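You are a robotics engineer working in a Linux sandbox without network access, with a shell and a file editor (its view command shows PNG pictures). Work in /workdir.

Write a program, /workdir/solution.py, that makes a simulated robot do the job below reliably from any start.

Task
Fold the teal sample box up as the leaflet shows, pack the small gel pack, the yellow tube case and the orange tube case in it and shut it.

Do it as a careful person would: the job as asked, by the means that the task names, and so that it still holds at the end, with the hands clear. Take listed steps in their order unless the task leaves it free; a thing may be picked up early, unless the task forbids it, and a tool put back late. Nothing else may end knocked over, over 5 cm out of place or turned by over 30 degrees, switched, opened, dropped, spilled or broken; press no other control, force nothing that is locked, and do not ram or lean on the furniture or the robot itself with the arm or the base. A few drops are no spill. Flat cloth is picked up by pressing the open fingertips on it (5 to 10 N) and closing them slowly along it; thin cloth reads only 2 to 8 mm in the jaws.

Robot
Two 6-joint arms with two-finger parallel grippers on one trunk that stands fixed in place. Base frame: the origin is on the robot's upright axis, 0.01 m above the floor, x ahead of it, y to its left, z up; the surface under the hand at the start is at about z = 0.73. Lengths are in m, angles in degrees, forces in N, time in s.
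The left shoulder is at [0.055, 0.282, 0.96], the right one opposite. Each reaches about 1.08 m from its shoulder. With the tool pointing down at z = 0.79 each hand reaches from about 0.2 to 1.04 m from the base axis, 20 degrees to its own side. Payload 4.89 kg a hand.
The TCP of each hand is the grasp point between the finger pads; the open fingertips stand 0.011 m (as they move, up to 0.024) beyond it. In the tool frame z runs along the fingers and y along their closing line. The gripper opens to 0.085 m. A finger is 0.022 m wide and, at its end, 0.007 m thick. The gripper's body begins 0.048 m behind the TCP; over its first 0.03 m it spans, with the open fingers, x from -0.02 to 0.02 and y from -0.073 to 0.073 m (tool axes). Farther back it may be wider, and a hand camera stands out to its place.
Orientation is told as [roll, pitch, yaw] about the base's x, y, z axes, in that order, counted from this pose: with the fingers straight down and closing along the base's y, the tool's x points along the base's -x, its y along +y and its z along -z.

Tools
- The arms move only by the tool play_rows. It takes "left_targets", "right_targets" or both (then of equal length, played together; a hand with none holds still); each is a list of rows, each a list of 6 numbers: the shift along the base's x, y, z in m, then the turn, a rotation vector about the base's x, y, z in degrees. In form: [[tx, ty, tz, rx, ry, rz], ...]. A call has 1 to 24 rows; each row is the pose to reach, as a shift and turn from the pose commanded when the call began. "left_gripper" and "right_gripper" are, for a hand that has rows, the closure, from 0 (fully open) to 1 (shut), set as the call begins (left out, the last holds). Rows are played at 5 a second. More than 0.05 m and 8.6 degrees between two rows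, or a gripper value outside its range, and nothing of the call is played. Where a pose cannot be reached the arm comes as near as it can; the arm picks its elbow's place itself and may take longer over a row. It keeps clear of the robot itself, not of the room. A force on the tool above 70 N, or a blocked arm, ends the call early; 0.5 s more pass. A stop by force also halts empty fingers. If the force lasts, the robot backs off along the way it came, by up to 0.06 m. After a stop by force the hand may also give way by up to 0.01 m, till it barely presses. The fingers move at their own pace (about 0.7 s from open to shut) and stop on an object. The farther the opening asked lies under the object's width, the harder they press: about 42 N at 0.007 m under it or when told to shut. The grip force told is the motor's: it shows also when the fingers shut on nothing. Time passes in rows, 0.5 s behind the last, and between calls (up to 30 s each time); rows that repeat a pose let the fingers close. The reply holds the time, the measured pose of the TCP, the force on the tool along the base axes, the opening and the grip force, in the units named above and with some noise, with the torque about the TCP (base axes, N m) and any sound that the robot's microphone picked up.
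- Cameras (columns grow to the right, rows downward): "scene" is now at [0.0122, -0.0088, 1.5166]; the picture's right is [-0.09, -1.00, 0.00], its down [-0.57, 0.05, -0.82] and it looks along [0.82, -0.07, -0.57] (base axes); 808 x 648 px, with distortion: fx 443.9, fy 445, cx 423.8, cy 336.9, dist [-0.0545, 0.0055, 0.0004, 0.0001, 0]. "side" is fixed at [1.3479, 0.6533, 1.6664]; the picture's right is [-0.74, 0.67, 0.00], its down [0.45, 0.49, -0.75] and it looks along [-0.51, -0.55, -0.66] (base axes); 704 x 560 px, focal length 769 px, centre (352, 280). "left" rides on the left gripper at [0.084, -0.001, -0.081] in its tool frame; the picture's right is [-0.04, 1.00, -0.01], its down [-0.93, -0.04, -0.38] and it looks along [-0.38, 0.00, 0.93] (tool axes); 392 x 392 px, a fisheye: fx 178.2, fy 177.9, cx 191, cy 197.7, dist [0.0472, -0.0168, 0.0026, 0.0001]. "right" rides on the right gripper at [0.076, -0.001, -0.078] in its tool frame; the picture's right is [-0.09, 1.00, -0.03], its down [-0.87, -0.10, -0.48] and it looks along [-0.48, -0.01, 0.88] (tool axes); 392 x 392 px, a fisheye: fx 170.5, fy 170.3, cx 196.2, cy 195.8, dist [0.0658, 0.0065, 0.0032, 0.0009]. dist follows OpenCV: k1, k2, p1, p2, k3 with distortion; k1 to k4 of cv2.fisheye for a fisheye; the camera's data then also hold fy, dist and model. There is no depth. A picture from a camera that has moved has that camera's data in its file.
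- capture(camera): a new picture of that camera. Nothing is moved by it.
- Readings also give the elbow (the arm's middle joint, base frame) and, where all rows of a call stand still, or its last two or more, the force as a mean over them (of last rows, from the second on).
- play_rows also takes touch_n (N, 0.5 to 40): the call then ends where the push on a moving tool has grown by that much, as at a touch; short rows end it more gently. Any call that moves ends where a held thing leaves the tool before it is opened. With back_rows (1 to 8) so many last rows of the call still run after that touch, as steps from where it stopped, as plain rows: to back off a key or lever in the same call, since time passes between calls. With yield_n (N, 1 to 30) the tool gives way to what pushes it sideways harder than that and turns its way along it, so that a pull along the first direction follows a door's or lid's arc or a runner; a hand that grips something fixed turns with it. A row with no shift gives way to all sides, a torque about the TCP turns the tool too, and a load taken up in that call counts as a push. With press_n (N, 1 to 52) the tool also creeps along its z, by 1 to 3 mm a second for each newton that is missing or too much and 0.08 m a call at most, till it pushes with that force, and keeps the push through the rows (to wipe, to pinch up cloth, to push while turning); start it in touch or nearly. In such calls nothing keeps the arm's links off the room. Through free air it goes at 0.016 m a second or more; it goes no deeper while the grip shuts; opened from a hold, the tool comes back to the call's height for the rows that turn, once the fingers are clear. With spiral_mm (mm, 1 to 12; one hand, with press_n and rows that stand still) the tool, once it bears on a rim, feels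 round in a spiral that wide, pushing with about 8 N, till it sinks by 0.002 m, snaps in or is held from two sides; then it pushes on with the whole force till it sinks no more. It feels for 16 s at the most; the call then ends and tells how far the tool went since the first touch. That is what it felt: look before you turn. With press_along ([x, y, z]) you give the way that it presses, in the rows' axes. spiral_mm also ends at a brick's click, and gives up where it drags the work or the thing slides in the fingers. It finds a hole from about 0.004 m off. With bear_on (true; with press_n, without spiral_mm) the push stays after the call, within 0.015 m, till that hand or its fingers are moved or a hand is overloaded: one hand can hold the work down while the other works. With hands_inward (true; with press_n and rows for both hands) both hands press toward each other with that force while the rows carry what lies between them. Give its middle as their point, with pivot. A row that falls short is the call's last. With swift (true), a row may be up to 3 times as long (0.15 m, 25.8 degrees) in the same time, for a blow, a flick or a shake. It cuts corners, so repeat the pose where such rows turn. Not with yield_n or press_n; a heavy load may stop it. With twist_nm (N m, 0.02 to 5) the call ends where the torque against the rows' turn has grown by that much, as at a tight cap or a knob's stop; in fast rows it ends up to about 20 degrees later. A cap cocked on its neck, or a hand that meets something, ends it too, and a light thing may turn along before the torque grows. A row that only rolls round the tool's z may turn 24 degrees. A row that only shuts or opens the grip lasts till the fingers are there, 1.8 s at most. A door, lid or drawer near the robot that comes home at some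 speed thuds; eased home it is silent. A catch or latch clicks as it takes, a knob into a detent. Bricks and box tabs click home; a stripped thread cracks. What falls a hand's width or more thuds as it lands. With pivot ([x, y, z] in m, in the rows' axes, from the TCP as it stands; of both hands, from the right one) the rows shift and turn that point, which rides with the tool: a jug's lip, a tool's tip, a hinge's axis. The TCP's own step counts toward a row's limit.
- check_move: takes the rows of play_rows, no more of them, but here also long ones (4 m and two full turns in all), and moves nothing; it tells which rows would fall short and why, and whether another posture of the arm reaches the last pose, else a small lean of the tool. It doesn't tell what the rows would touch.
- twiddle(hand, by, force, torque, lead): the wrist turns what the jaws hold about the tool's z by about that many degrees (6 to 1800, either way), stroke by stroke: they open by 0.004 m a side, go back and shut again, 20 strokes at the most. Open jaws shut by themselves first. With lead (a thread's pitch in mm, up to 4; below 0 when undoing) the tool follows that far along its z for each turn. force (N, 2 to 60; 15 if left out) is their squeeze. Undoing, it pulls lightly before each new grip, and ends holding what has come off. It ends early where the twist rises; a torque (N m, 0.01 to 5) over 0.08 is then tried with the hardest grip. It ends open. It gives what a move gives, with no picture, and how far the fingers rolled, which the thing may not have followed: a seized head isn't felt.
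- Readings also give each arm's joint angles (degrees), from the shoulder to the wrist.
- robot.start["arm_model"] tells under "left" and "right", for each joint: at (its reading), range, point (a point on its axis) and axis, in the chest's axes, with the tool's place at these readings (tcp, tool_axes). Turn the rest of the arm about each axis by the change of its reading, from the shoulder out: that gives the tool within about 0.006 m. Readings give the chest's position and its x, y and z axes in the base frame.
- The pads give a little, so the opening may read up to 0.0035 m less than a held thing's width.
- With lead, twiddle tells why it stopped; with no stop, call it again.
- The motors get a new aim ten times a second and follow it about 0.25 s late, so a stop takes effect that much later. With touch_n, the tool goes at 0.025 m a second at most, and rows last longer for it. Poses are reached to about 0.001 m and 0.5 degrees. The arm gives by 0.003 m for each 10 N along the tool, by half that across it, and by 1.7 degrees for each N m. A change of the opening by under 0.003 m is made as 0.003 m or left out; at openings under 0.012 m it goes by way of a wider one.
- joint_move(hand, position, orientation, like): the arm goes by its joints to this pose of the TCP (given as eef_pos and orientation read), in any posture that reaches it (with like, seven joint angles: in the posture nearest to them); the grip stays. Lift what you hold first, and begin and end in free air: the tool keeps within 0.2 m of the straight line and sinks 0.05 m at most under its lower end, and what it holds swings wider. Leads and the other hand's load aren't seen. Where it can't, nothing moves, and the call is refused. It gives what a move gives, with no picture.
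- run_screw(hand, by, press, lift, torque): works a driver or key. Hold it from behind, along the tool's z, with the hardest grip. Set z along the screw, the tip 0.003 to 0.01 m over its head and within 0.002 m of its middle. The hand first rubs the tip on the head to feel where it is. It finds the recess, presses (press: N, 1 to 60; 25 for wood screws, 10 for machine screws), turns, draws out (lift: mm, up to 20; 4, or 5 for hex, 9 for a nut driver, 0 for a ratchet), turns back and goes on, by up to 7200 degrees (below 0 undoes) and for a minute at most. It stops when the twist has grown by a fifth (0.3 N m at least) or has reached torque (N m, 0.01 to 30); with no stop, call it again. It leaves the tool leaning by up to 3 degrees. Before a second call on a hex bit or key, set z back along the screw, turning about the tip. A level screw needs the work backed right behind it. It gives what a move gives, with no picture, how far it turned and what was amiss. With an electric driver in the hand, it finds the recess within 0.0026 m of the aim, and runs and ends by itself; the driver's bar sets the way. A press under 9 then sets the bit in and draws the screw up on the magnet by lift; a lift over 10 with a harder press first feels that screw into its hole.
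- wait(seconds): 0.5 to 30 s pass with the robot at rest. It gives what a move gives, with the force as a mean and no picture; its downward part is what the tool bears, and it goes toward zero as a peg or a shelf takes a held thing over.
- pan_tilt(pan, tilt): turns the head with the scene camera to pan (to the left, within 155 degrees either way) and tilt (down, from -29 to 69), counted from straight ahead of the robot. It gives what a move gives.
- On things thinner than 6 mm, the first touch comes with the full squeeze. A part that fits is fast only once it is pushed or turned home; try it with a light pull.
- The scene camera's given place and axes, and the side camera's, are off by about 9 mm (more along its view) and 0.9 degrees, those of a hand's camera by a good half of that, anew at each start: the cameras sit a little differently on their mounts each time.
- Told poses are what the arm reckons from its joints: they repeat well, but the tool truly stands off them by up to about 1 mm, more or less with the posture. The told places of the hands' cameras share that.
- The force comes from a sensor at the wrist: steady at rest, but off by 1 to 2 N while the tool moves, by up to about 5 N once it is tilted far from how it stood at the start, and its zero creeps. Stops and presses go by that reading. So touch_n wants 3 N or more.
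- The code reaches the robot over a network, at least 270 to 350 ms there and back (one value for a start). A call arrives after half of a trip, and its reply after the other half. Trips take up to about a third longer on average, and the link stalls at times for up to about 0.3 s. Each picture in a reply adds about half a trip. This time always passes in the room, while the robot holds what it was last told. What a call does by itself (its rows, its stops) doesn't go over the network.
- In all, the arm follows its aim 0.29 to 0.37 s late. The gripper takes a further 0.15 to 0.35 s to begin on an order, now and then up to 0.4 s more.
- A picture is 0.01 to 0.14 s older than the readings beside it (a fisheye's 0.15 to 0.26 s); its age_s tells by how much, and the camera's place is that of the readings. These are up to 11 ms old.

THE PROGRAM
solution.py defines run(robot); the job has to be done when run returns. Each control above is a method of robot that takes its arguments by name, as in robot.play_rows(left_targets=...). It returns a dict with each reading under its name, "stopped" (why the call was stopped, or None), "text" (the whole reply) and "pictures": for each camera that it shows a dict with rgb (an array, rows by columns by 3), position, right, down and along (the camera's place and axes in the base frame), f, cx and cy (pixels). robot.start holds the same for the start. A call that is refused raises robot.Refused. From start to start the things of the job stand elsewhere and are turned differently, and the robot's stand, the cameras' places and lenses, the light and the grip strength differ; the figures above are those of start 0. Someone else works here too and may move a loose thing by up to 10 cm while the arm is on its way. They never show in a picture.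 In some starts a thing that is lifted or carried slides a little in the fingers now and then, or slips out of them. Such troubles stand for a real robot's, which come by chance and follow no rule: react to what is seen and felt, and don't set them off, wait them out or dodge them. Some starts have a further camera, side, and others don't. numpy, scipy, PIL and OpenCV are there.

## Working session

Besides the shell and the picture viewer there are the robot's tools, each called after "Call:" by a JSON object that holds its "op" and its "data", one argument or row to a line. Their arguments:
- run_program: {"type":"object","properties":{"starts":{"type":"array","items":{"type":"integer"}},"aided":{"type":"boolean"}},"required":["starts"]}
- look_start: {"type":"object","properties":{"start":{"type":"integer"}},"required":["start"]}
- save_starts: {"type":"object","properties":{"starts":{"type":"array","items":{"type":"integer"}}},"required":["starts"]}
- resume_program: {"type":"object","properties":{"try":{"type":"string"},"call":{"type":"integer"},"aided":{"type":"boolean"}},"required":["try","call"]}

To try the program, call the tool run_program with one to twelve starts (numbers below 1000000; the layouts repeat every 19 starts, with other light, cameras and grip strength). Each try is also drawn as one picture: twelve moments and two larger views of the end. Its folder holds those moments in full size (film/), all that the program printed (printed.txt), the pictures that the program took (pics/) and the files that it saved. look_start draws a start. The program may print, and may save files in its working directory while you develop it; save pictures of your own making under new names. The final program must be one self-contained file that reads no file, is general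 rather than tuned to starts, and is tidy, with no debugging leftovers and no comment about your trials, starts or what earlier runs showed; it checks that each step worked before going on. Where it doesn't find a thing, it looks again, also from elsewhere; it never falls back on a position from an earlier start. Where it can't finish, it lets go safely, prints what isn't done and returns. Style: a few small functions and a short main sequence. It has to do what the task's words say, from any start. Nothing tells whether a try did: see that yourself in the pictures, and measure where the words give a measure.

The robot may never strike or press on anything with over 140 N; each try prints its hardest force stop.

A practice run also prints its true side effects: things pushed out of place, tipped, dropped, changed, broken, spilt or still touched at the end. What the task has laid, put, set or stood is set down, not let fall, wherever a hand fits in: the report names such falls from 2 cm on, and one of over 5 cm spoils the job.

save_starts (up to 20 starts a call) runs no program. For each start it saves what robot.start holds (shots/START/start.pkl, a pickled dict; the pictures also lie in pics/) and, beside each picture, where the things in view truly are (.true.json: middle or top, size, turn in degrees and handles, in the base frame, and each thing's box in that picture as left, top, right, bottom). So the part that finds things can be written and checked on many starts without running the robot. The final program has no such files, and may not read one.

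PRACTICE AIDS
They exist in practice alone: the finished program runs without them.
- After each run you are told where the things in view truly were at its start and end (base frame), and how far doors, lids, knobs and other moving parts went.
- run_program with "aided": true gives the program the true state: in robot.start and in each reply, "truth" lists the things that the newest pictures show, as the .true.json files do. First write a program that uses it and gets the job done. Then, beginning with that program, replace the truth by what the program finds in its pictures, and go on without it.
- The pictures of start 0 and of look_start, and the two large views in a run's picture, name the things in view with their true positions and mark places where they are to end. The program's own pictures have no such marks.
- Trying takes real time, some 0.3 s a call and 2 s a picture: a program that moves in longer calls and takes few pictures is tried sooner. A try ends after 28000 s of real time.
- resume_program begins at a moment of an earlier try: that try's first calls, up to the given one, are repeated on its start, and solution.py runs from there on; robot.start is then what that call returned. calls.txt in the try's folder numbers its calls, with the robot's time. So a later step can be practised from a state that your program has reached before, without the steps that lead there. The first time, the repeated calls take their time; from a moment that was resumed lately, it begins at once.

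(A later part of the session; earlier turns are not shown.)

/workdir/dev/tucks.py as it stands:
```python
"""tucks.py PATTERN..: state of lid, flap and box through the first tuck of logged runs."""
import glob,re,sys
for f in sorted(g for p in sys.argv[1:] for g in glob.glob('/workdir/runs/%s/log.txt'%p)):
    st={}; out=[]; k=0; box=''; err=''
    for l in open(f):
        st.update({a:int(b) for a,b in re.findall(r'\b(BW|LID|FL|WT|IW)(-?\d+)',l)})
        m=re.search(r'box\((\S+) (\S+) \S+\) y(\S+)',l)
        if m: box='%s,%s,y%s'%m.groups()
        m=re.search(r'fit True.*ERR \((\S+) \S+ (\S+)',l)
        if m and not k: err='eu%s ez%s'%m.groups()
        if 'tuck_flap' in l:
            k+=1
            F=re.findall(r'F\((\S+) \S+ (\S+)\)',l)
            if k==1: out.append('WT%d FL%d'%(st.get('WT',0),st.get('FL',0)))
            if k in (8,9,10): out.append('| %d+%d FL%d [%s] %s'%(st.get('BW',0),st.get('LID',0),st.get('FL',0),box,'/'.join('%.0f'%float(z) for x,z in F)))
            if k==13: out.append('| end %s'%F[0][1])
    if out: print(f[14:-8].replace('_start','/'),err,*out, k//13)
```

```bash
cd /workdir; python3 dev/margins.py '071_*' | grep -v "{}$"; python3 dev/tucks.py '071_*' | cut -c1-110; grep "spot.* yel" runs/071_start202/log.txt | cut -c7-130; ls runs/071_start202/pics/*_right.png | tail -4
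```

```text
071_start200 {'pack_one/grip': 4}
071_start202 {'pack_one/grip': 7} set_down:slip
071_start211 {'edge_lifts': 8}
edge_lifts [0.3 0.4 0.5 0.6 0.7 0.7] median 14.2 max 22.0
crease [3.9 4.  4.1 4.1 4.2 4.6] median 7.9 max 11.8
fold_ear [4.8 5.7 6.4 6.4 6.6 6.9] median 8.6 max 14.6
fold_back_wall [4.5 5.8 5.8 6.5 6.7 6.8] median 6.8 max 8.0
press_lid [0.  0.  0.2 0.3 0.3 0.3] median 0.3 max 1.6
up -142 max [0.98 1.   0.95 0.9  0.85 0.81 0.81]
up -118 max [0.   0.04 0.09 0.12 0.18 0.2  0.25]
071/200 eu-0.3 ez-0.2 WT88 FL57 | 89+66 FL114 [-1,1,y0] 2/0 | 87+72 FL114 [-1,1,y0] 3/0 | 87+76 FL111 [-1,1,y0
071/201 eu-0.8 ez-0.4 WT87 FL58 | 88+63 FL113 [-1,2,y0] -0/5 | 88+70 FL111 [-1,2,y0] 0/5 | 88+72 FL111 [-1,2,y
071/203 eu-0.7 ez-0.4 WT90 FL59 | 89+64 FL112 [0,1,y0] 4/-2 | 89+70 FL112 [0,1,y0] 4/-2 | 89+73 FL112 [0,1,y0]
071/204 eu-1.5 ez-0.2 WT88 FL57 | 89+67 FL112 [0,-1,y0] 3/1 | 89+72 FL112 [0,-1,y0] 2/0 | 89+75 FL112 [0,-1,y0
071/205 eu-1.4 ez0.4 WT84 FL58 | 89+65 FL112 [0,0,y0] 4/1 | 89+70 FL112 [0,0,y0] 4/2 | 89+73 FL110 [0,0,y0] 7/
071/206 eu-0.8 ez0.2 WT84 FL58 | 89+64 FL113 [-1,0,y0] 2/0 | 89+70 FL113 [0,-1,y0] 3/1 | 89+74 FL113 [0,-1,y0]
071/207 eu-0.5 ez0.0 WT87 FL59 | 89+65 FL114 [0,-1,y0] 4/-0 | 89+70 FL114 [0,-1,y0] 5/-0 | 89+73 FL112 [0,-1,y
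071/208 eu-1.5 ez-0.7 WT85 FL57 | 89+66 FL110 [1,0,y1] 4/0 | 89+70 FL110 [1,0,y1] 4/0 | 89+74 FL110 [1,0,y1] 6
071/209 eu0.3 ez-0.1 WT82 FL57 | 89+63 FL117 [-2,0,y0] 0/4 | 89+68 FL117 [-2,0,y0] 1/4 | 89+72 FL114 [-2,0,y0]
071/210 eu-0.6 ez0.3 WT88 FL57 | 89+64 FL115 [-2,1,y0] -1/3 | 87+70 FL115 [-2,1,y0] -1/3 | 87+73 FL115 [-2,1,y
071/211 eu-1.4 ez-0.3 WT86 FL60 | 89+66 FL116 [-1,-1,y0] 3/2 | 89+70 FL116 [-1,-1,y0] 3/2 | 89+74 FL112 [-1,-1
spot scene yel (-37 -258) y77 79x41.0 ERR (1.4 1.4 10.2) y-0.5 (36 76 19)
spot scene yel (30 -265) y77 79x40.5 ERR (1.4 1.3 10.2) y-0.5 (36 76 19)
spot right yel (31 -265) y77 77x37.0 ERR (0.5 2.1 10.2) y-0.6 (36 76 19)
spot scene yel (19 -58) y-3 62x32.5 ERR (13.2 -0.7 13.2) y-0.4 (36 76 19)
spot right yel (8 -59) y-4 75x37.4 ERR (2.2 -2.3 13.2) y0.1 (36 76 19)
spot right yel (8 -59) y-4 76x36.8 ERR (2.4 -2.1 13.2) y0.3 (36 76 19)
spot scene yel (19 -58) y-3 62x33.1 ERR (13.0 -0.2 13.2) y-0.4 (36 76 19)
spot right yel (9 -59) y-3 77x37.1 ERR (2.2 -1.7 13.2) y-0.7 (36 76 19)
spot right yel (9 -59) y-3 78x37.3 ERR (2.4 -2.2 13.2) y0.1 (36 76 19)
spot scene yel (19 -58) y-3 62x33.2 ERR (14.0 -0.8 13.2) y-0.4 (36 76 19)
spot right yel (8 -59) y-2 76x37.1 ERR (3.1 -2.0 13.2) y-0.7 (36 76 19)
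spot right yel (9 -59) y-3 76x37.1 ERR (3.9 -1.9 13.2) y-0.2 (36 76 19)
spot scene yel (19 -59) y-3 62x34.5 ERR (13.9 -1.1 13.2) y-0.4 (36 76 19)
spot right yel (9 -58) y-2 76x37.4 ERR (3.3 -1.4 13.2) y-1.5 (36 76 19)
spot right yel (9 -58) y-2 76x37.1 ERR (4.0 -1.4 13.2) y-0.7 (36 76 19)
spot scene yel (19 -59) y-3 62x33.5 ERR (13.2 -1.4 13.2) y-0.4 (36 76 19)
spot right yel (9 -59) y-2 76x37.7 ERR (3.2 -2.4 13.2) y-0.7 (36 76 19)
spot right yel (9 -59) y-3 76x36.9 ERR (3.8 -2.2 13.2) y-0.1 (36 76 19)
runs/071_start202/pics/359_right.png
runs/071_start202/pics/363_right.png
runs/071_start202/pics/365_right.png
runs/071_start202/pics/373_right.png
```

```bash
cd /workdir && cat src/e_pack.py && cat mk.sh
```

```text
# ---------------------------------------------------------------- packing

def over(A, frame, height):
    """The pose that grips a thing lying at a frame, raised by a height."""
    return A.pose((0, 0, 5 + height), tool(), frame=frame)


def sightings(A, name, camera):
    """What a camera takes for this thing between the table's front edge and the leaflet."""
    seen = spot(View(A, camera), name, A.box.origin, 480)
    return [thing for thing in seen if abs(thing.frame.origin[0] - A.home.origin[0]) < 255]


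def look_closely(A, s, name, thing):
    """The thing as a hand's camera shows it; as expected, if glare hides all but a part of it there; else None."""
    view = View(A, HANDS[s])
    patch = thing.frame.world(list(product(range(-42, 43, 3), range(-21, 22, 3), [TOP])))
    expected = thing if view.sees(THINGS[name], patch).mean() > 0.06 else None
    return next(iter(spot(view, name, thing.frame.origin, 180)), expected)


def follow(A, s, name, thing):
    """Takes a hand over a thing, again if it turns out to lie elsewhere. None if it is not there."""
    for _ in range(4):
        middle = A.box.yaw - 40 * s
        thing = thing._replace(frame=Frame(thing.frame.origin, middle + (thing.frame.yaw - middle + 90) % 180 - 90))
        p, R = over(A, thing.frame, 90)
        if norm(p - A.aim[s][0]) < 10 and A.read(s, "width") > 0.08:
            return thing
        A.move({s: [(p, R)]}, opening=85, rest=3)
        thing = look_closely(A, s, name, thing)
        if not thing:
            break
    return None


def find(A, name):
    """Looks for a thing, from other places too if need be, and takes the nearer hand over it."""
    for place in ((480, 400), (640, 330), (450, 180)):
        park(A, *place)
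        for camera in A.mounts:
            for guess in sightings(A, name, camera)[:1]:
                s = 1 if A.box.local(guess.frame.origin)[1] > 0 else -1
                thing = follow(A, s, name, guess)
                if thing:
                    return s, thing
                park(A, *place)
    raise Trouble(f"the {name} is not found")


def holding(A, s):
    return A.read(s, "grasp_force") > 1 and A.read(s, "width") > 0.012


def grasp(A, s, thing):
    """Goes down round a thing and shuts the fingers just far enough to hold it. True if they do."""
    A.move({s: [over(A, thing.frame, 50)]}, opening=thing.width + 10, rest=2)
    if not A.move({s: [over(A, thing.frame, 0)]}, touch_n=5):
        for opening in np.arange(thing.width - 5, 12, -3.5):
            A.grip(s, opening)
            if A.read(s, "grasp_force") > 3.5:
                return True
    return False


def set_down(A, s, place):
    """Lowers what a hand holds till it lies at a place. False if the hand has lost it."""
    if holding(A, s) and not A.move({s: [over(A, place, 8)]}, touch_n=5):
        A.move({s: [over(A, place, -0.5)]}, step=2, touch_n=4)
    return holding(A, s)


def release(A, s, width):
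    A.grip(s, width)
    A.rise(s, 95)


def make_room(A):
    """Moves things aside that lie where the fingers have to come down beside the flat box."""
    places = A.box.world([(u, s * v, 0) for s in HANDS for u, v in ((-96, 135), (0, 156), (60, 140), (92, 140))])

    def in_the_way(thing, shift=0 * Y, margin=16):
        gaps = abs(thing.frame.local(places - shift))[:, :2] - (thing.length / 2, thing.width / 2)
        return (gaps < margin).all(1).any()

    park(A)
    for name in THINGS:
        for _ in range(3):
            if not any(map(in_the_way, sightings(A, name, "scene")[:1])):
                break
            s, thing = find(A, name)
            shift = next(d for d in np.outer(range(0, 200, 5), s * A.box.axes[:, 1]) if not in_the_way(thing, d, 26))
            if grasp(A, s, thing):
                place = Frame(thing.frame.origin + shift, thing.frame.yaw)
                A.move({s: [over(A, thing.frame, 8), over(A, place, 8)]}, step=10)
                set_down(A, s, place)
            release(A, s, thing.width + 10)
            park(A)


def carry_in(A, s, thing, place):
    """Brings a gripped thing round the raised lid and sets it down in the tray. False if it slips out on the way."""
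    u, v, _ = A.box.local(thing.frame.origin)
    v = 185 * s if abs(v) > 95 else v
    way = thing.frame, A.box.moved(u, v, thing.frame.yaw - A.box.yaw), A.box.moved(5, v, 0)
    if A.move({s: [over(A, frame, 62) for frame in way] + [over(A, place(), 59)]}, step=25, rest=2):
        return False
    look(A, tray_outline)
    return not A.move({s: [over(A, place(), 59)]}, step=25) and set_down(A, s, place())


def pack_one(A, name, lane):
    """Lays a thing lengthwise in the tray, at the v that lane gives for its width, and tells that width."""
    for _ in range(6):
        s, thing = find(A, name)
        place = lambda: Frame(A.box.world((5, lane(thing.width), 3)), A.box.yaw)
        done = grasp(A, s, thing) and carry_in(A, s, thing, place)
        release(A, s, thing.width + 4)
        A.grip(s, 85)
        look(A, tray_outline)
        laid = done and look_closely(A, s, name, thing._replace(frame=place()))
        if laid and (abs(place().local(laid.frame.origin)[:2]) < (52 - laid.length / 2, 10)).all():
            return thing.width
    raise Trouble(f"the {name} does not come to lie in the box")


def pack(A):
    """One thing goes to each side, clear of the wings' way, and the last one between them."""
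    first, second, third = THINGS
    left = pack_one(A, first, lambda width: 76 - width / 2)
    right = pack_one(A, second, lambda width: width / 2 - 76)
    pack_one(A, third, lambda width: (right - left) / 2)


#!/bin/bash
# mk.sh [extra.py [RUN TIME]] : dev build; mk.sh final : clean build
cd /workdir
if [ "$1" = final ]; then cat src/[a-z]_*.py > solution.py; else
(cat src/[a-z]_*.py; python3 dev/state.py $2 $3; cat src/dev.py; [ -f "$1" ] && cat $1) > solution.py; fi
python3 -m py_compile solution.py; date
```

```bash
cd /workdir && cat src/a_motion.py src/g_main.py; wc -l src/*.py
```

```text
"""Folds the teal sample box, packs the gel pack and both tube cases in it and shuts it.

Lengths are in mm. Most places are given in the box's frame: u toward the lid, v to the left and
z up from the table. s is 1 for the left hand or side and -1 for the right one.
"""
from collections import namedtuple
from itertools import product

import cv2
import numpy as np
from scipy.ndimage import binary_fill_holes, binary_opening, map_coordinates
from scipy.optimize import least_squares
from scipy.spatial.transform import Rotation

HANDS = {1: "left", -1: "right"}
FINGER_END = np.array([11, 7.5, 24])  # a corner of the shut fingers' end, from the TCP
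X, Y, Z = np.eye(3)
norm = np.linalg.norm


class Trouble(Exception):
    """A step has not worked."""


def check(worked, fault):
    if not worked:
        raise Trouble(fault)


def vec(*numbers):
    return np.array(numbers, float)


def cs(degrees):
    """Cosine and sine."""
    return vec(np.cos(np.radians(degrees)), np.sin(np.radians(degrees)))


def turn(axis, degrees):
    return Rotation.from_rotvec(np.radians(degrees) * np.asarray(axis, float)).as_matrix()


class Frame:
    """A place and a turn on the table."""

    def __init__(self, origin, yaw):
        self.origin, self.yaw, self.axes = vec(*origin), yaw, turn(Z, yaw)

    def world(self, points):
        return self.origin + np.asarray(points, float) @ self.axes.T

    def local(self, points):
        return (points - self.origin) @ self.axes

    def moved(self, u, v, spin):
        return Frame(self.world((u, v, 0)), self.yaw + spin)


# ---------------------------------------------------------------- moving

def tool(yaw=0, left=0, away=0):
    """Fingers down, turned by yaw; then the wrist leans to the left and toward the lid."""
    return turn(X, -left) @ turn(Y, away) @ turn(Z, yaw) @ np.diag([-1.0, 1.0, -1.0])


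def stance(s, lean=0, away=0):
    """The hand with its camera, and its lean, to its own side."""
    return turn(Y, away) @ tool(-90 * s, lean * s)


def from_shoulder(s, place):
    """The level way to a place from the axis about which the arm swings."""
    return (place - vec(60, 420 * s, 0)) * (1, 1, 0)


class Arms:
    """The robot, where its hands are aimed, and what is known of the box and the cameras."""

    def __init__(self, robot):
        self.robot, self.reply, self.clicks = robot, robot.start, 0
        self.aim = {s: self.measured(s) for s in HANDS}
        self.box = self.home = Frame((700, 0, 735), 0)  # the middle of the work area, till the box is found
        self.mounts = {camera: np.zeros(6) for camera in ("scene", "left", "right")}

    def read(self, s, what):
        return np.array(self.reply[f"{HANDS[s]}_{what}"], float)

    def measured(self, s):
        angles = Rotation.from_euler("xyz", self.read(s, "orientation"), degrees=True)
        return 1000 * self.read(s, "eef_pos"), angles.as_matrix() @ tool()

    def force(self, s):
        return self.read(s, "ft_force") @ self.box.axes

    def pose(self, point, R, toward=0 * Z, frame=None):
        """The TCP's pose that puts the fingers' end, or its edge toward some side, on a point of the box's frame."""
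        frame = frame or self.box
        offset = FINGER_END * (*np.sign(np.round(toward @ R, 6))[:2], 1)
        return frame.world(point - R @ offset), frame.axes @ R

    def rows(self, s, poses, step):
        out, (p0, R0) = [], self.aim[s]
        for p, R, *own_step in poses:
            spin = Rotation.from_matrix(R @ R0.T).as_rotvec(degrees=True)
            n = int(max(norm(p - p0) / min(own_step + [step]), norm(spin) / 8.4)) + 1
            out += [(p0 + (p - p0) * k / n, turn(spin, k / n) @ R0) for k in range(1, n + 1)]
            p0, R0 = p, R
        return out

    def move(self, ways, step=45, opening=None, rest=0, **options):
        """Leads hands through poses (place, turn and, if slower, mm a row). True if it was stopped."""
        ways = {s: self.rows(s, poses or [self.aim[s]], step) for s, poses in ways.items()}
        count = max(map(len, ways.values())) + rest
        for first in range(0, count, 24):
            call = dict(options)
            for s, way in ways.items():
                (p0, R0), part = self.aim[s], (way + way[-1:] * count)[first:min(first + 24, count)]
                call[HANDS[s] + "_targets"] = [
                    np.r_[(p - p0) / 1000, Rotation.from_matrix(R @ R0.T).as_rotvec(degrees=True)].tolist()
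                    for p, R in part]
                if opening is not None and first == 0:
                    call[HANDS[s] + "_gripper"] = float(np.clip(1 - opening / 85, 0, 1))
                self.aim[s] = part[-1]
            self.reply = self.robot.play_rows(**call)
            self.clicks += self.reply["text"].count("click")
            short = "out of reach" in self.reply["text"]
            if short or self.reply["stopped"]:
                self.aim.update({s: self.measured(s) for s in ways})
                check(not short, "a place is out of reach")
                check("passed its limit" not in self.reply["text"], "a hand has run into something")
                return True
        return False

    def wait(self, seconds):
        self.reply = self.robot.wait(seconds=seconds)

    def felt(self, s, poses):
        """Leads a hand through poses and tells how the force on it, taken at rest, has changed."""
        self.wait(0.8)
        before = self.force(s)
        self.move({s: poses})
        self.wait(0.8)
        return self.force(s) - before

    def grip(self, s, opening):
        """Opens or shuts a hand where it is and tells the opening that it comes to."""
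        self.move({s: []}, opening=opening, rest=3)
        return 1000 * self.read(s, "width")

    def bear(self, s, pose, newtons):
        """Sets the shut fingers down at a pose and leaves them pressing there, by the arm's own give."""
        p, R = pose
        out = from_shoulder(s, p)
        aim = p - newtons * (0.11 * out / norm(out) + 0.47 * Z)
        self.move({s: [(p + 60 * Z, R), (p + 9 * Z, R, 25), (p, R, 5), (aim, R, 7)]})
        check(self.force(s)[2] > 0.4 * newtons, "the fingers have not come to bear on the box")

    def rise(self, s, height=75):
        """Eases a hand off what it presses on and takes it straight up."""
        p, R = self.measured(s)[0], self.aim[s][1]
        self.move({s: [(p, R, 9), (vec(*p[:2], max(p[2], self.box.origin[2] + height + FINGER_END[2])), R, 30)]})


# ---------------------------------------------------------------- the job

def let_go(A):
    """Sets down what a hand still holds and opens the fingers."""
    for s in HANDS:
        if holding(A, s):
            A.move({s: [(A.aim[s][0] - 80 * Z, A.aim[s][1])]}, step=3, touch_n=4)
        if A.read(s, "width") > 0.001:
            A.grip(s, 1000 * A.read(s, "width") + 12)


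def attempt(A, step):
    """Runs a step and tells whether it worked."""
    try:
        step(A)
    except (Trouble, A.robot.Refused) as trouble:
        print(f"Stopped in {step.__name__}: {trouble}.")
        return False
    return True


def run(robot):
    A = Arms(robot)
    to_do = [(survey, "finding the box"), (make_room, "making room"), (fold_box, "folding the box"),
             (pack, "packing it"), (shut_box, "shutting it")]
    while to_do and attempt(A, to_do[0][0]):
        to_do.pop(0)
    for step in (let_go, lift_hands, park):
        attempt(A, step)
    if to_do:
        print(f"Not done: {', '.join(name for _, name in to_do)}.")
  163 src/a_motion.py
  138 src/b_vision.py
   47 src/c_look.py
  244 src/d_fold.py
   75 src/dev.py
  134 src/e_pack.py
   69 src/f_shut.py
   31 src/g_main.py
  901 total
```

```bash
cd /workdir && cat src/b_vision.py src/c_look.py
```

```text
# ---------------------------------------------------------------- seeing

# Colours are told by g, the logarithm of green over red, by b, that of blue over green, and by the green's strength.
THINGS = {
    "small gel pack": lambda g, b, light: (0.05 + 0.2 * g < b) & (b < 3 * g) & (g + b > 0.26),
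    "yellow tube case": lambda g, b, light: (np.maximum(b / 2, -0.3) < g) & (g < -b / 5) & (b < -0.1 - 16 / light),
    "orange tube case": lambda g, b, light: (g < np.clip(b / 1.8, -0.36, -0.15)) & (b < 0) & (light > 60),
}
TOP = 19  # about how high these things are
BLUR = 0.8  # how far a colour seems to reach beyond its thing
MOUNT_ERROR = {"scene": (9, 0.9), "left": (5, 0.5), "right": (5, 0.5)}
Thing = namedtuple("Thing", "frame length width")


def teal(g, b, light):
    return (abs(b) < 0.36 * g) * np.clip((g - 0.1) / 0.3, 0, 1)


def edge_points(*lines):
    """Points and outward normals along lines (u, v, u, v, z) that have the card on their right."""
    points, normals = [], []
    for u0, v0, u1, v1, z in lines:
        length = np.hypot(u1 - u0, v1 - v0)
        n = int(length / 7) + 2
        points += list(np.linspace((u0, v0, z), (u1, v1, z), n))
        normals += [vec(v0 - v1, u1 - u0, 0) / length] * n
    return np.array(points), np.array(normals)


def flat_outline(*lines):
    """The outline of card that lies flat, from the lines of its left half; it is the same for any eye."""
    edges = edge_points(*[(*line, 3) for line in lines], *[(u1, -v1, u0, -v0, 3) for u0, v0, u1, v1 in lines])
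    return lambda eye: edges


def tray_outline(eye):
    """The outline of the tray's three walls: the foot of those that face the eye, the top of the others."""
    left, right = [(91.3, 1.5) if s * eye[1] > 93 else (88.5, 46.5) for s in HANDS]
    return edge_points((-61.5, -84, -61.5, 84, 1.5 if eye[0] < -63 else 47),
                       (-50, left[0], 50, *left), (50, -right[0], -50, -right[0], right[1]))


LID_LINES = (160, 123, 195, 123), (202.3, 114, 209.5, 95), (226, 79, 250, 72), (256, 64, 256, 4)
FRONT_LINES = (-156.4, 4, -156.4, 28), (-156.4, 73, -156.4, 80), (-150, 87, -124, 88)
SIDE_LINES = (-116.3, 100, -116.3, 120), (-94, 135, -62, 135), (-54, 136.5, 54, 136.5), (64, 134.5, 88, 134.5)
ENDS = flat_outline(*LID_LINES, *FRONT_LINES)
BLANK = flat_outline(*LID_LINES, *FRONT_LINES, *SIDE_LINES)


class View:
    """A picture without its colour cast, and the camera that took it."""

    def __init__(self, A, camera):
        self.camera, self.mounts = camera, A.mounts
        self.data = A.robot.capture(camera=camera)["pictures"][camera]
        rgb = np.asarray(self.data["rgb"], float) + 20
        tint, self.light = np.diff(np.log(rgb)), rgb[..., 1]
        grey = (norm(tint, axis=2) < 0.3) & (self.light > 90)
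        self.tint = np.moveaxis(tint - np.median(tint[grey], axis=0), -1, 0)

    def eye(self):
        """The camera's place and axes, with the error of its mount taken out."""
        axes = np.column_stack([self.data[k] for k in ("right", "down", "along")])
        error = self.mounts[self.camera]
        return 1000 * vec(*self.data["position"]) + axes @ error[:3], axes @ turn(error[3:], 1)

    def sees(self, colour, points):
        """How surely, from 0 to 1, the picture shows this colour at points of the base frame."""
        c, (eye, axes) = self.data, self.eye()
        x, y, z = np.moveaxis((points - eye) @ axes, -1, 0)
        r = np.hypot(x, y) + 1e-9
        t, k = (np.arctan2(r, z), c["dist"]) if c["model"] == "fisheye" else (r / z, c["dist"][:2])
        scale = t * np.polyval([*k[::-1], 1], t * t) / r
        pixels = c["fy"] * y * scale + c["cy"], c["f"] * x * scale + c["cx"]
        return map_coordinates(colour(*self.tint, self.light).astype(float), pixels, order=1)


def search_box(view, box, outline, reach, spin):
    """The place near box at which the outline has most teal inside it and least outside."""
    points, normals = (part[::2] for part in outline(box.local(view.eye()[0])))
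    shifts = np.arange(-reach, reach + 1, 12)
    places = [box.moved(*step) for step in product(shifts, shifts, np.arange(-spin, spin + 1, 6))]
    card = view.sees(teal, np.array([place.world([points - 10 * normals, points + 10 * normals]) for place in places]))
    return places[np.argmax((card[:, 0] * (1 - card[:, 1])).sum(1))]


def edge_rays(view, box, outline, width):
    """Where the teal ends within width of the outline: the outline's points and normals, and rays to those ends."""
    eye, axes = view.eye()
    points, normals = outline(box.local(eye))
    card = view.sees(teal, box.world(points + np.linspace(-width, width, 33)[:, None, None] * normals))
    beyond = width * (2 * (card > 0.5).mean(0) - 1) - BLUR
    rays = box.world(points + normals * beyond[:, None]) - eye
    clear = (card[:3].min(0) > 0.6) & (card[-3:].max(0) < 0.2) & (-rays[:, 2] > 0.5 * norm(rays, axis=1))
    return points[clear], normals[clear], rays[clear] @ axes


def fit_box(A, views, outline, widths, cameras=()):
    """Fits the box's place, and the mounts of these cameras, to the outline. True if the fit can be trusted."""
    def misses(x):
        A.box, out = first.moved(*x[:3]), []
        A.mounts.update({c: e * np.repeat(MOUNT_ERROR[c], 3) for c, e in zip(cameras, x[3:].reshape(-1, 6))})
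        for view, (points, normals, rays) in zip(views, found):
            eye, axes = view.eye()
            eye, rays = A.box.local(eye), rays @ axes.T @ A.box.axes
            out += [((eye + rays * (points - eye)[:, 2:] / rays[:, 2:] - points) * normals).sum(1)]
        return np.concatenate(out + [x[:3] / 100, x[3:]])

    first, x = A.box, np.zeros(3 + 6 * len(cameras))
    seen = [search_box(view, first, outline, 120, 12) if cameras else first for view in views]
    for width in widths:
        found = [edge_rays(view, place, outline, width) for view, place in zip(views, seen)]
        x = least_squares(misses, x, loss="cauchy", f_scale=width / 5).x
        miss = misses(x)[:-len(x)]
        seen = [A.box] * len(views)
    fitting = np.concatenate([normals for _, normals, _ in found])[abs(miss) < 2]
    share, each_way = (0.7, 54) if cameras else (0.55, 12)
    return len(fitting) > share * len(miss) and (fitting[:, :2] ** 2).sum(0).min() > each_way and all(abs(x[3:]) < 7)


def spot(view, name, near, reach):
    """The things of this one's colour, size and shape that lie within reach of a place, likeliest first."""
    steps = np.arange(-reach, reach, 1.5)
    grid = near + np.stack(np.broadcast_arrays(steps[:, None], steps, TOP), -1)
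    mask = np.uint8(binary_opening(binary_fill_holes(view.sees(THINGS[name], grid) > 0.5), np.ones((5, 5))))
    count, labels = cv2.connectedComponents(cv2.dilate(mask, cv2.getStructuringElement(cv2.MORPH_ELLIPSE, (31, 31))))
    eye, found = view.eye()[0], []
    for label in range(1, count):
        top = cv2.convexHull(np.float32(grid[(labels == label) & (mask > 0), :2]))
        foot = np.float32(eye[:2] + (top - eye[:2]) * (eye[2] - near[2] - 2) / (eye[2] - near[2] - TOP))
        area, shape = cv2.intersectConvexConvex(top, foot)
        if area > 900:
            middle, sides, yaw = cv2.minAreaRect(shape)
            if 50 < max(sides) < 105 and 18 < min(sides) < 60 and area > 0.72 * np.prod(sides):
                found += [Thing(Frame((*middle, near[2]), yaw + 90 * (sides[1] > sides[0])), max(sides), min(sides))]
    return sorted(found, key=lambda t: abs(t.length - 76) + abs(t.width - 38) + norm(t.frame.origin - near) / 15)


def lift_hands(A):
    A.move({s: [(A.measured(s)[0] + 120 * Z, A.aim[s][1])] for s in HANDS}, step=20)


def park(A, x=480, y=400):
    """Takes both hands high and to the sides, out of the head camera's view of the table."""
    base = Frame((0, 0, 0), 0)
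    A.move({s: [A.pose((x, y * s, 960), stance(s), frame=base)] for s in HANDS}, opening=0, rest=2)


def survey(A):
    """Finds the flat box, feels for the table's height and works out how the three cameras sit."""
    for tilt in (47, 52, 42):
        A.robot.pan_tilt(pan=0, tilt=tilt)
        park(A)
        A.mounts.update({camera: np.zeros(6) for camera in A.mounts})
        A.box = search_box(View(A, "scene"), Frame((700, 0, A.box.origin[2]), 0), BLANK, 264, 54)
        A.move({1: [A.pose((0, 0, 50), stance(1))]}, rest=1)
        if not A.move({1: [A.pose((0, 0, -21), stance(1))]}, step=3, touch_n=4):
            continue
        A.box.origin[2] = A.measured(1)[0][2] - FINGER_END[2] - 3
        A.rise(1)
        park(A)
        views = [View(A, "scene")]
        A.box = search_box(views[0], A.box, BLANK, 120, 30)
        for yaw in (-90, 45):
            A.move({s: [A.pose((50, 145 * s, 150), tool(yaw * s))] for s in HANDS}, rest=3)
            views += [View(A, camera) for camera in HANDS.values()]
        if fit_box(A, views, BLANK, (25, 15, 9, 6, 5), list(A.mounts)):
            A.home = A.box
            return
    raise Trouble("the flat box is not found")


def look(A, outline):
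    """Brings the box's place up to date."""
    for _ in range(2):
        last, views = A.box, [View(A, camera) for camera in A.mounts]
        if fit_box(A, views, outline, (16, 9, 5)):
            return
        A.box = search_box(views[0], last, outline, 132, 36)
        if fit_box(A, views, outline, (20, 12, 7, 5)):
            return
        A.box = last
    raise Trouble("the box is lost from sight")
```

```bash
cd /workdir && cat src/dev.py; grep -n "" runs/071_start202/log.txt | wc -l; ls runs/071_start202 runs/071_start202/pics | head -120
```

```text
# ---- development only
import inspect, json
LOG = open('log.txt', 'w'); AIMS = open('aims.txt', 'w')
def log(*a): print(*a, file=LOG, flush=True)
SHORT = {'left side':'LS','right side':'RS','left front ear':'LFE','right front ear':'RFE','left back ear':'LBE','right back ear':'RBE','front wall':'FW','wall top':'WT','inner wall':'IW','back wall':'BW','lid':'LID','left lid wing':'LW','right lid wing':'RW','lid flap':'FL'}
PTS = {('', 'centre'):(0,0),(' left side','pivot'):(0,91.5),(' right side','pivot'):(0,-91.5),(' front wall','pivot'):(-61.5,0),(' back wall','pivot'):(61.5,0)}
LIDPTS = {(' lid','centre'):(163.4,0),(' lid','pivot'):(106.5,0),(' lid flap','pivot'):(220,0),(' left lid wing','pivot'):(163.4,87),(' right lid wing','pivot'):(163.4,-87)}
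KNOWN = ('stops so far','time_s','left_','right_','chest','head pan','left joints','right joints')
def things(r): return {t['name']: t for t in r.get('truth', [])}
def true_frame(r, pts=PTS):
    th = things(r)
    ks = [k for k in pts if 'teal sample box' + k[0] in th]
    if len(ks) < 2: return None
    a = np.array([[*pts[k], 1.5] for k in ks]); b = 1000 * np.array([th['teal sample box' + k[0]][k[1]] for k in ks])
    P, Q = a - a.mean(0), b - b.mean(0)
    yaw = np.degrees(np.arctan2((P[:,0]*Q[:,1]-P[:,1]*Q[:,0]).sum(), (P[:,:2]*Q[:,:2]).sum()))
    return Frame(b.mean(0) - turn(Z, yaw) @ a.mean(0), yaw)
def fmt(v, d=1): return '(' + ' '.join('%.*f' % (d, x) for x in v) + ')'
PREV = {}; BOTH = ('lock_front',)
def caller():
    fs = [f for f in inspect.stack()[2:8] if not f.function.startswith(('_', '<'))]
    return '/'.join(f.function for f in fs[:2][::-1]) if fs[0].function in ('felt', 'grip', 'bear', 'rise', 'look') else fs[0].function
def show(A, note, hands):
    r = A.reply; th = things(r); b = th.get('teal sample box')
    bs = '' if not b else 'box%s y%.0f t%.0f' % (fmt(A.box.local(1000 * np.array(b['centre'])), 0), (b['yaw'] + 180 - A.box.yaw) % 180 - 90, b['tilt'])
    bs = bs.replace('-0', '0')
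    if PREV.get('bs') == bs: bs = ''
    elif bs: PREV['bs'] = bs
    now = {v: round(th['teal sample box ' + k]['now']) for k, v in SHORT.items() if 'teal sample box ' + k in th}
    ch = ' '.join('%s%d' % kv for kv in now.items() if abs(PREV.get(kv[0], 0) - kv[1]) > 1); PREV.update({k: v for k, v in now.items() if abs(PREV.get(k, 0) - v) > 1})
    def hand(s):
        p, R = A.measured(s); w = 1000 * A.read(s, 'width')
        return '%s%s F%s%s' % (HANDS[s][0].upper(), fmt(A.box.local(p + 24 * R[:, 2]), 0), fmt(A.force(s)), ' w%.1f g%.0f' % (w, A.read(s, 'grasp_force')) if w > 0.5 else '')
    log('%5.1f %s' % (r['time_s'], note), *map(hand, hands), bs, ch, *[l[:400 if 'reach' in l else 130].replace('the force on the tool changed by as much as was asked; the commanded pose now lies', 'touch') for l in r['text'].splitlines() if not l.startswith(KNOWN)])
def state(A):
    d = {k: v for k, v in vars(A).items() if isinstance(v, (int, float))}
    print(json.dumps([A.reply['time_s'], dict(d, aim=[x.tolist() for s in HANDS for x in A.aim[s][:2]], box=[A.box.origin.tolist(), float(A.box.yaw)], home=[A.home.origin.tolist(), float(A.home.yaw)], mounts={k: v.tolist() for k, v in A.mounts.items()})]), file=AIMS, flush=True)
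_move, _felt, _fit, _spot, _init = Arms.move, Arms.felt, fit_box, spot, Arms.__init__
def _m(A, ways, *a, **k):
    try: return _move(A, ways, *a, **k)
    finally: show(A, caller(), [s for s in HANDS if s in ways or caller() in BOTH]); state(A)
def _f(A, *a):
    f = _felt(A, *a); log('      felt', fmt(f, 2)); return f
def _b(A, views, outline, widths, cameras=()):
    last = A.box; ok = _fit(A, views, outline, widths, cameras)
    T = true_frame(A.reply, PTS if outline is tray_outline else {**PTS, **LIDPTS}); c = (0, 0, 0)
    def stat(v):
        points, normals, rays = edge_rays(v, A.box, outline, 5); eye, axes = v.eye()
        eye, rays = A.box.local(eye), rays @ axes.T @ A.box.axes
        good = abs(((eye + rays * (points - eye)[:, 2:] / rays[:, 2:] - points) * normals).sum(1)) < 2
        return '%.0f+%.0f/%d' % (*(normals[good, :2] ** 2).sum(0), len(points))
    log('      fit', ok, *map(stat, views), 'moved', fmt([*(last.local(A.box.world(c)) - c)[:2], A.box.yaw - last.yaw]), 'ERR ' + fmt([*(T.local(A.box.world(c)) - c), A.box.yaw - T.yaw]) if T else '', *[fmt(A.mounts[c]) for c in cameras])
    if False and not cameras and (not ok or T and norm((T.local(A.box.world(c)) - c)[:2]) > 3):
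        A.box = Frame((*T.origin[:2], last.origin[2]), T.yaw) if T else last; ok = True; log('      OVERRIDE')
    state(A)
    return ok
def _s(view, name, *a):
    f = _spot(view, name, *a); t = things(CUR[0].reply).get(name)
    log('      spot', view.camera, name[:3], *['%s y%.0f %.0fx%.1f' % (fmt(CUR[0].box.local(q.frame.origin)[:2], 0), (q.frame.yaw - CUR[0].box.yaw + 90) % 180 - 90, q.length, q.width) for q in f],
        'ERR ' + fmt(f[0].frame.local(1000 * np.array(t['centre']))) + (' y%.1f %s' % ((t['yaw'] - f[0].frame.yaw + 45) % 90 - 45, fmt(1000 * np.array(t['size']), 0)) if 'yaw' in t else '') if t and f else '')
    return f
_up = front_is_up
def front_is_up(A, u):
    v = View(A, "scene")
    log('      up', u, fmt([v.sees(teal, A.box.world([(u + d, y, 3) for y in range(-72, 73, 8)])).mean() for d in (-10, 0, 5, 10, 15, 20, 30)], 2)); return _up(A, u)
CUR = []
def _i(A, robot):
    _init(A, robot); CUR[:] = [A]
    if STATE:
        v = [np.array(x) for x in STATE['aim']]
        vars(A).update(STATE); A.home = Frame(*STATE['home'])
        A.aim, A.box, A.mounts = {1: (v[0], v[1]), -1: (v[2], v[3])}, Frame(*STATE['box']), {k: np.array(x) for k, x in STATE['mounts'].items()}
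Arms.move, Arms.felt, fit_box, spot, Arms.__init__ = _m, _f, _b, _s, _i
276
runs/071_start202:
aims.txt
calls.txt
film
film.png
log.txt
pics
printed.txt
solution.py

runs/071_start202/pics:
000_left.json
000_left.png
000_right.json
000_right.png
000_scene.json
000_scene.png
000_side.json
000_side.png
003_scene.json
003_scene.png
010_scene.json
010_scene.png
012_left.json
012_left.png
013_right.json
013_right.png
016_left.json
016_left.png
017_right.json
017_right.png
020_scene.json
020_scene.png
022_scene.json
022_scene.png
024_left.json
024_left.png
043_scene.json
043_scene.png
044_scene.json
044_scene.png
045_scene.json
045_scene.png
051_scene.json
051_scene.png
052_left.json
052_left.png
053_right.json
053_right.png
074_scene.json
074_scene.png
075_left.json
075_left.png
076_right.json
076_right.png
093_scene.json
093_scene.png
094_left.json
094_left.png
095_right.json
095_right.png
106_scene.json
106_scene.png
107_left.json
107_left.png
108_right.json
108_right.png
121_scene.json
121_scene.png
122_left.json
122_left.png
123_right.json
123_right.png
133_scene.json
133_scene.png
134_left.json
134_left.png
135_right.json
135_right.png
145_scene.json
145_scene.png
146_left.json
146_left.png
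147_right.json
147_right.png
155_scene.json
155_scene.png
156_scene.json
156_scene.png
163_scene.json
163_scene.png
164_scene.json
164_scene.png
167_scene.json
167_scene.png
168_scene.json
168_scene.png
190_scene.json
190_scene.png
191_left.json
191_left.png
192_right.json
192_right.png
202_scene.json
202_scene.png
203_left.json
203_left.png
204_right.json
204_right.png
260_scene.json
260_scene.png
262_left.json
262_left.png
271_scene.json
271_scene.png
272_left.json
272_left.png
273_right.json
273_right.png
280_scene.json
```

```bash
cd /workdir && sed -n 178,276p runs/071_start202/log.txt | cut -c1-210
```

```text
461.1 park L(-257 334 218) F(-0.5 0.1 1.0) R(-140 -457 217) F(-0.2 0.3 -0.2)  
      spot scene sma (14 205) y1 86x43.5 ERR (0.4 0.5 10.2)
465.3 follow L(13 205 95) F(-0.8 0.5 1.4) w85.2 g0  
      spot left sma (12 205) y2 82x43.1 ERR (-1.3 0.9 10.2)
467.3 grasp L(11 205 55) F(-0.5 0.6 1.0) w53.1 g0  
470.4 grasp L(12 205 5) F(-0.5 0.5 1.4) w53.1 g0  
472.5 grasp/grip L(12 205 5) F(-0.6 0.4 1.7) w38.4 g0  
474.2 grasp/grip L(12 205 5) F(-0.7 0.5 1.7) w34.8 g0  
476.4 grasp/grip L(12 205 5) F(-0.8 0.3 2.1) w31.2 g1  
478.5 grasp/grip L(12 205 5) F(-0.6 0.3 2.3) w27.9 g3  
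480.8 grasp/grip L(12 205 5) F(-0.7 0.2 3.9) w24.3 g5  
484.4 carry_in L(4 55 67) F(-0.7 0.7 0.6) w24.0 g3  
      fit True 26+13/51 26+28/54 0+15/19 moved (-1.0 3.5 0.0) ERR (-0.6 0.2 -0.7 0.2)
487.1 carry_in L(5 54 66) F(-0.5 0.7 0.2) w24.0 g3 box(1 0 2) y0 t0 
490.1 set_down L(5 55 16) F(-0.4 0.6 1.1) w24.0 g3  
492.1 set_down L(5 55 9) F(-0.7 0.6 3.4) w24.3 g5  
494.4 release/grip L(5 54 7) F(-0.7 0.3 1.5) w47.1 g0 box(1 4 2) y-1 t0 
496.1 release/rise L(5 55 94) F(-0.3 0.4 0.5) w47.1 g0  
498.4 pack_one/grip L(5 55 94) F(-0.6 0.3 0.8) w85.2 g0  
      fit True 26+20/54 26+32/58 0+12/16 moved (-0.5 3.5 -0.2) ERR (-1.1 -0.1 -0.7 -0.1)
      spot left sma (7 55) y1 83x42.2 ERR (0.3 0.7 10.2)
503.9 park L(-256 326 218) F(-0.5 0.4 1.2) R(-137 -464 217) F(-0.2 -0.5 -0.6) box(1 0 2) y0 t0 
      spot scene yel (30 -265) y77 79x40.5 ERR (1.4 1.3 10.2) y-0.5 (36 76 19)
507.5 follow R(30 -265 95) F(-0.2 -0.3 0.0) w85.2 g0  
      spot right yel (31 -265) y77 77x37.0 ERR (0.5 2.1 10.2) y-0.6 (36 76 19)
509.5 grasp R(31 -265 55) F(0.2 -0.2 -0.4) w47.1 g0  
512.5 grasp R(31 -265 4) F(-0.2 -0.1 0.5) w47.1 g0  
515.0 grasp/grip R(31 -265 4) F(-0.3 -0.1 0.2) w35.7 g18  
521.9 carry_in R(5 -57 67) F(-0.7 -1.1 -1.3) w35.7 g18  
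      fit True 26+21/49 5+16/22 26+25/52 moved (0.4 -0.6 -0.0) ERR (-0.6 -1.0 -0.7 -0.1)
524.6 carry_in R(5 -57 67) F(-0.7 -0.8 -1.1) w35.7 g18 box(1 1 2) y0 t0 
527.0 set_down R(5 -58 30) F(-0.5 -0.3 0.6) w29.7 g0   stopped in row 2 (right hand): the held thing left the tool; the commanded pose is now the measured one
528.9 release/grip R(5 -58 30) F(-0.4 0.2 0.3) w41.1 g0 box(0 -2 2) y0 t0 
530.6 release/rise R(5 -58 95) F(-0.4 -0.3 -1.3) w41.1 g0  
533.2 pack_one/grip R(5 -57 95) F(-0.2 -0.0 -1.1) w85.2 g0  
      fit True 26+18/47 5+16/21 26+32/58 moved (-0.1 -3.1 0.1) ERR (-0.5 -1.0 -0.7 0.1)
538.5 park L(-256 331 218) F(-0.8 0.3 1.3) R(-138 -460 218) F(-1.0 -0.0 -0.8) box(1 1 2) y0 t0 
      spot scene yel (19 -58) y-3 62x32.5 ERR (13.2 -0.7 13.2) y-0.4 (36 76 19)
543.2 follow R(19 -58 95) F(-0.5 -0.1 0.0) w85.2 g0  
      spot right yel (8 -59) y-4 75x37.4 ERR (2.2 -2.3 13.2) y0.1 (36 76 19)
545.4 follow R(8 -60 95) F(0.1 0.2 -0.4) w85.2 g0  
      spot right yel (8 -59) y-4 76x36.8 ERR (2.4 -2.1 13.2) y0.3 (36 76 19)
547.4 grasp R(9 -59 55) F(-0.9 -0.4 0.3) w47.1 g0  
549.3 grasp R(9 -58 39) F(-1.2 -0.4 1.6) w47.7 g0 box(1 0 2) y0 t0  stopped in row 1 (right hand): touch on the row's lin
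551.5 release/grip R(8 -58 39) F(-0.6 -0.8 1.2) w41.7 g0  
553.0 release/rise R(8 -58 96) F(-0.5 -0.5 -0.7) w41.1 g0  
555.3 pack_one/grip R(8 -58 95) F(-0.5 -0.4 -0.4) w85.2 g0  
      fit True 26+19/47 5+16/21 26+32/58 moved (-0.0 -0.7 -0.1) ERR (-0.7 -1.0 -0.7 0.2)
560.8 park L(-257 331 218) F(-1.2 0.4 0.9) R(-137 -461 219) F(-0.9 -0.1 0.1) box(1 1 2) y0 t0 
      spot scene yel (19 -58) y-3 62x33.1 ERR (13.0 -0.2 13.2) y-0.4 (36 76 19)
565.6 follow R(19 -58 95) F(-0.5 -0.9 -0.2) w85.2 g0  
      spot right yel (9 -59) y-3 77x37.1 ERR (2.2 -1.7 13.2) y-0.7 (36 76 19)
567.9 follow R(8 -59 95) F(-0.6 -0.3 -0.2) w85.2 g0  
      spot right yel (9 -59) y-3 78x37.3 ERR (2.4 -2.2 13.2) y0.1 (36 76 19)
569.9 grasp R(9 -60 55) F(-0.1 -0.9 0.4) w47.1 g0  
571.9 grasp R(8 -60 39) F(-0.8 -1.0 1.1) w47.1 g0 box(1 -1 2) y0 t0  stopped in row 2 (right hand): touch on the row's lin
574.0 release/grip R(8 -60 39) F(-0.4 -0.6 2.1) w41.7 g0  
575.5 release/rise R(9 -60 95) F(-0.5 -0.1 -0.5) w41.1 g0  
577.9 pack_one/grip R(9 -60 95) F(-0.8 -0.2 -0.5) w85.2 g0  
      fit True 26+20/46 4+16/20 26+32/58 moved (0.6 -2.2 -0.3) ERR (-0.5 -1.0 -0.7 0.2)
583.3 park L(-259 332 218) F(-1.1 0.0 1.2) R(-135 -458 218) F(-0.6 0.0 -0.1) box(0 1 2) y0 t0 
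      spot scene yel (19 -58) y-3 62x33.2 ERR (14.0 -0.8 13.2) y-0.4 (36 76 19)
588.0 follow R(20 -58 94) F(-0.1 -0.4 0.0) w84.9 g0  
      spot right yel (8 -59) y-2 76x37.1 ERR (3.1 -2.0 13.2) y-0.7 (36 76 19)
590.2 follow R(9 -59 95) F(0.2 -0.3 -0.5) w84.9 g0  
      spot right yel (9 -59) y-3 76x37.1 ERR (3.9 -1.9 13.2) y-0.2 (36 76 19)
592.3 grasp R(10 -59 55) F(-0.7 -0.9 -0.3) w46.8 g0  
594.2 grasp R(10 -59 39) F(-0.5 -0.3 1.2) w47.1 g1 box(1 0 2) y0 t0  stopped in row 1 (right hand): touch on the row's lin
596.2 release/grip R(10 -59 40) F(-0.5 -0.7 1.8) w41.1 g0  
597.7 release/rise R(10 -59 95) F(-0.7 -0.0 -0.6) w40.8 g0  
600.0 pack_one/grip R(9 -59 95) F(-0.5 0.1 -0.7) w85.2 g0  
      fit True 26+18/45 4+16/21 26+32/58 moved (0.2 -1.2 0.0) ERR (-0.5 -1.2 -0.7 0.2)
605.5 park L(-259 333 218) F(-0.8 0.6 1.3) R(-136 -458 218) F(-0.1 -0.0 -0.6) box(0 1 2) y0 t0 
      spot scene yel (19 -59) y-3 62x34.5 ERR (13.9 -1.1 13.2) y-0.4 (36 76 19)
610.2 follow R(18 -59 95) F(-0.3 -0.2 -0.6) w85.2 g0  
      spot right yel (9 -58) y-2 76x37.4 ERR (3.3 -1.4 13.2) y-1.5 (36 76 19)
612.5 follow R(9 -58 95) F(-0.4 -0.3 -0.2) w85.2 g0  
      spot right yel (9 -58) y-2 76x37.1 ERR (4.0 -1.4 13.2) y-0.7 (36 76 19)
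614.5 grasp R(9 -59 55) F(-0.6 -0.4 0.1) w47.1 g0  
616.4 grasp R(9 -59 39) F(-0.9 -0.6 0.9) w47.1 g0 box(1 -1 2) y0 t0  stopped in row 1 (right hand): touch on the row's lin
618.5 release/grip R(9 -59 40) F(-0.5 -0.6 1.9) w41.1 g0 box(1 0 2) y0 t0 
620.1 release/rise R(9 -59 95) F(-0.3 -0.5 -0.3) w41.1 g0  
622.5 pack_one/grip R(9 -59 95) F(-0.4 -0.3 -0.3) w85.2 g0  
      fit True 26+21/48 4+16/21 26+32/58 moved (-0.0 -1.2 -0.0) ERR (-0.7 -1.0 -0.7 -0.1)
627.9 park L(-259 334 218) F(-1.2 0.1 1.0) R(-136 -456 218) F(-0.7 0.1 -0.6) box(1 1 2) y0 t0 
      spot scene yel (19 -59) y-3 62x33.5 ERR (13.2 -1.4 13.2) y-0.4 (36 76 19)
632.6 follow R(18 -58 95) F(-0.7 -0.0 0.3) w85.2 g0  
      spot right yel (9 -59) y-2 76x37.7 ERR (3.2 -2.4 13.2) y-0.7 (36 76 19)
634.9 follow R(8 -59 95) F(-0.1 -0.1 -0.3) w85.2 g0  
      spot right yel (9 -59) y-3 76x36.9 ERR (3.8 -2.2 13.2) y-0.1 (36 76 19)
636.9 grasp R(9 -59 55) F(-0.9 -0.2 -0.2) w47.1 g0  
638.8 grasp R(9 -58 39) F(-0.7 -1.1 0.7) w47.1 g0 box(1 -1 2) y0 t0  stopped in row 1 (right hand): touch on the row's lin
640.8 release/grip R(9 -58 39) F(-0.7 -1.0 1.9) w41.7 g0  
642.4 release/rise R(9 -59 95) F(-1.0 -0.9 -0.4) w41.1 g0  
644.7 pack_one/grip R(9 -59 95) F(-0.4 -0.9 -0.5) w85.2 g0  
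      fit True 26+22/48 4+16/20 26+32/58 moved (0.1 -1.1 -0.0) ERR (-0.8 -0.8 -0.7 -0.1)
648.0 let_go/grip R(9 -58 95) F(-0.2 -0.6 -0.4) w85.2 g0 box(1 0 2) y0 t0 
650.1 lift_hands L(-260 335 338) F(-1.2 0.4 0.7) R(9 -58 214) F(-1.0 -0.3 -0.4) w85.2 g0  
654.1 park L(-260 335 219) F(-1.1 0.3 1.1) R(-136 -455 218) F(-0.7 -0.0 -0.3)  
```

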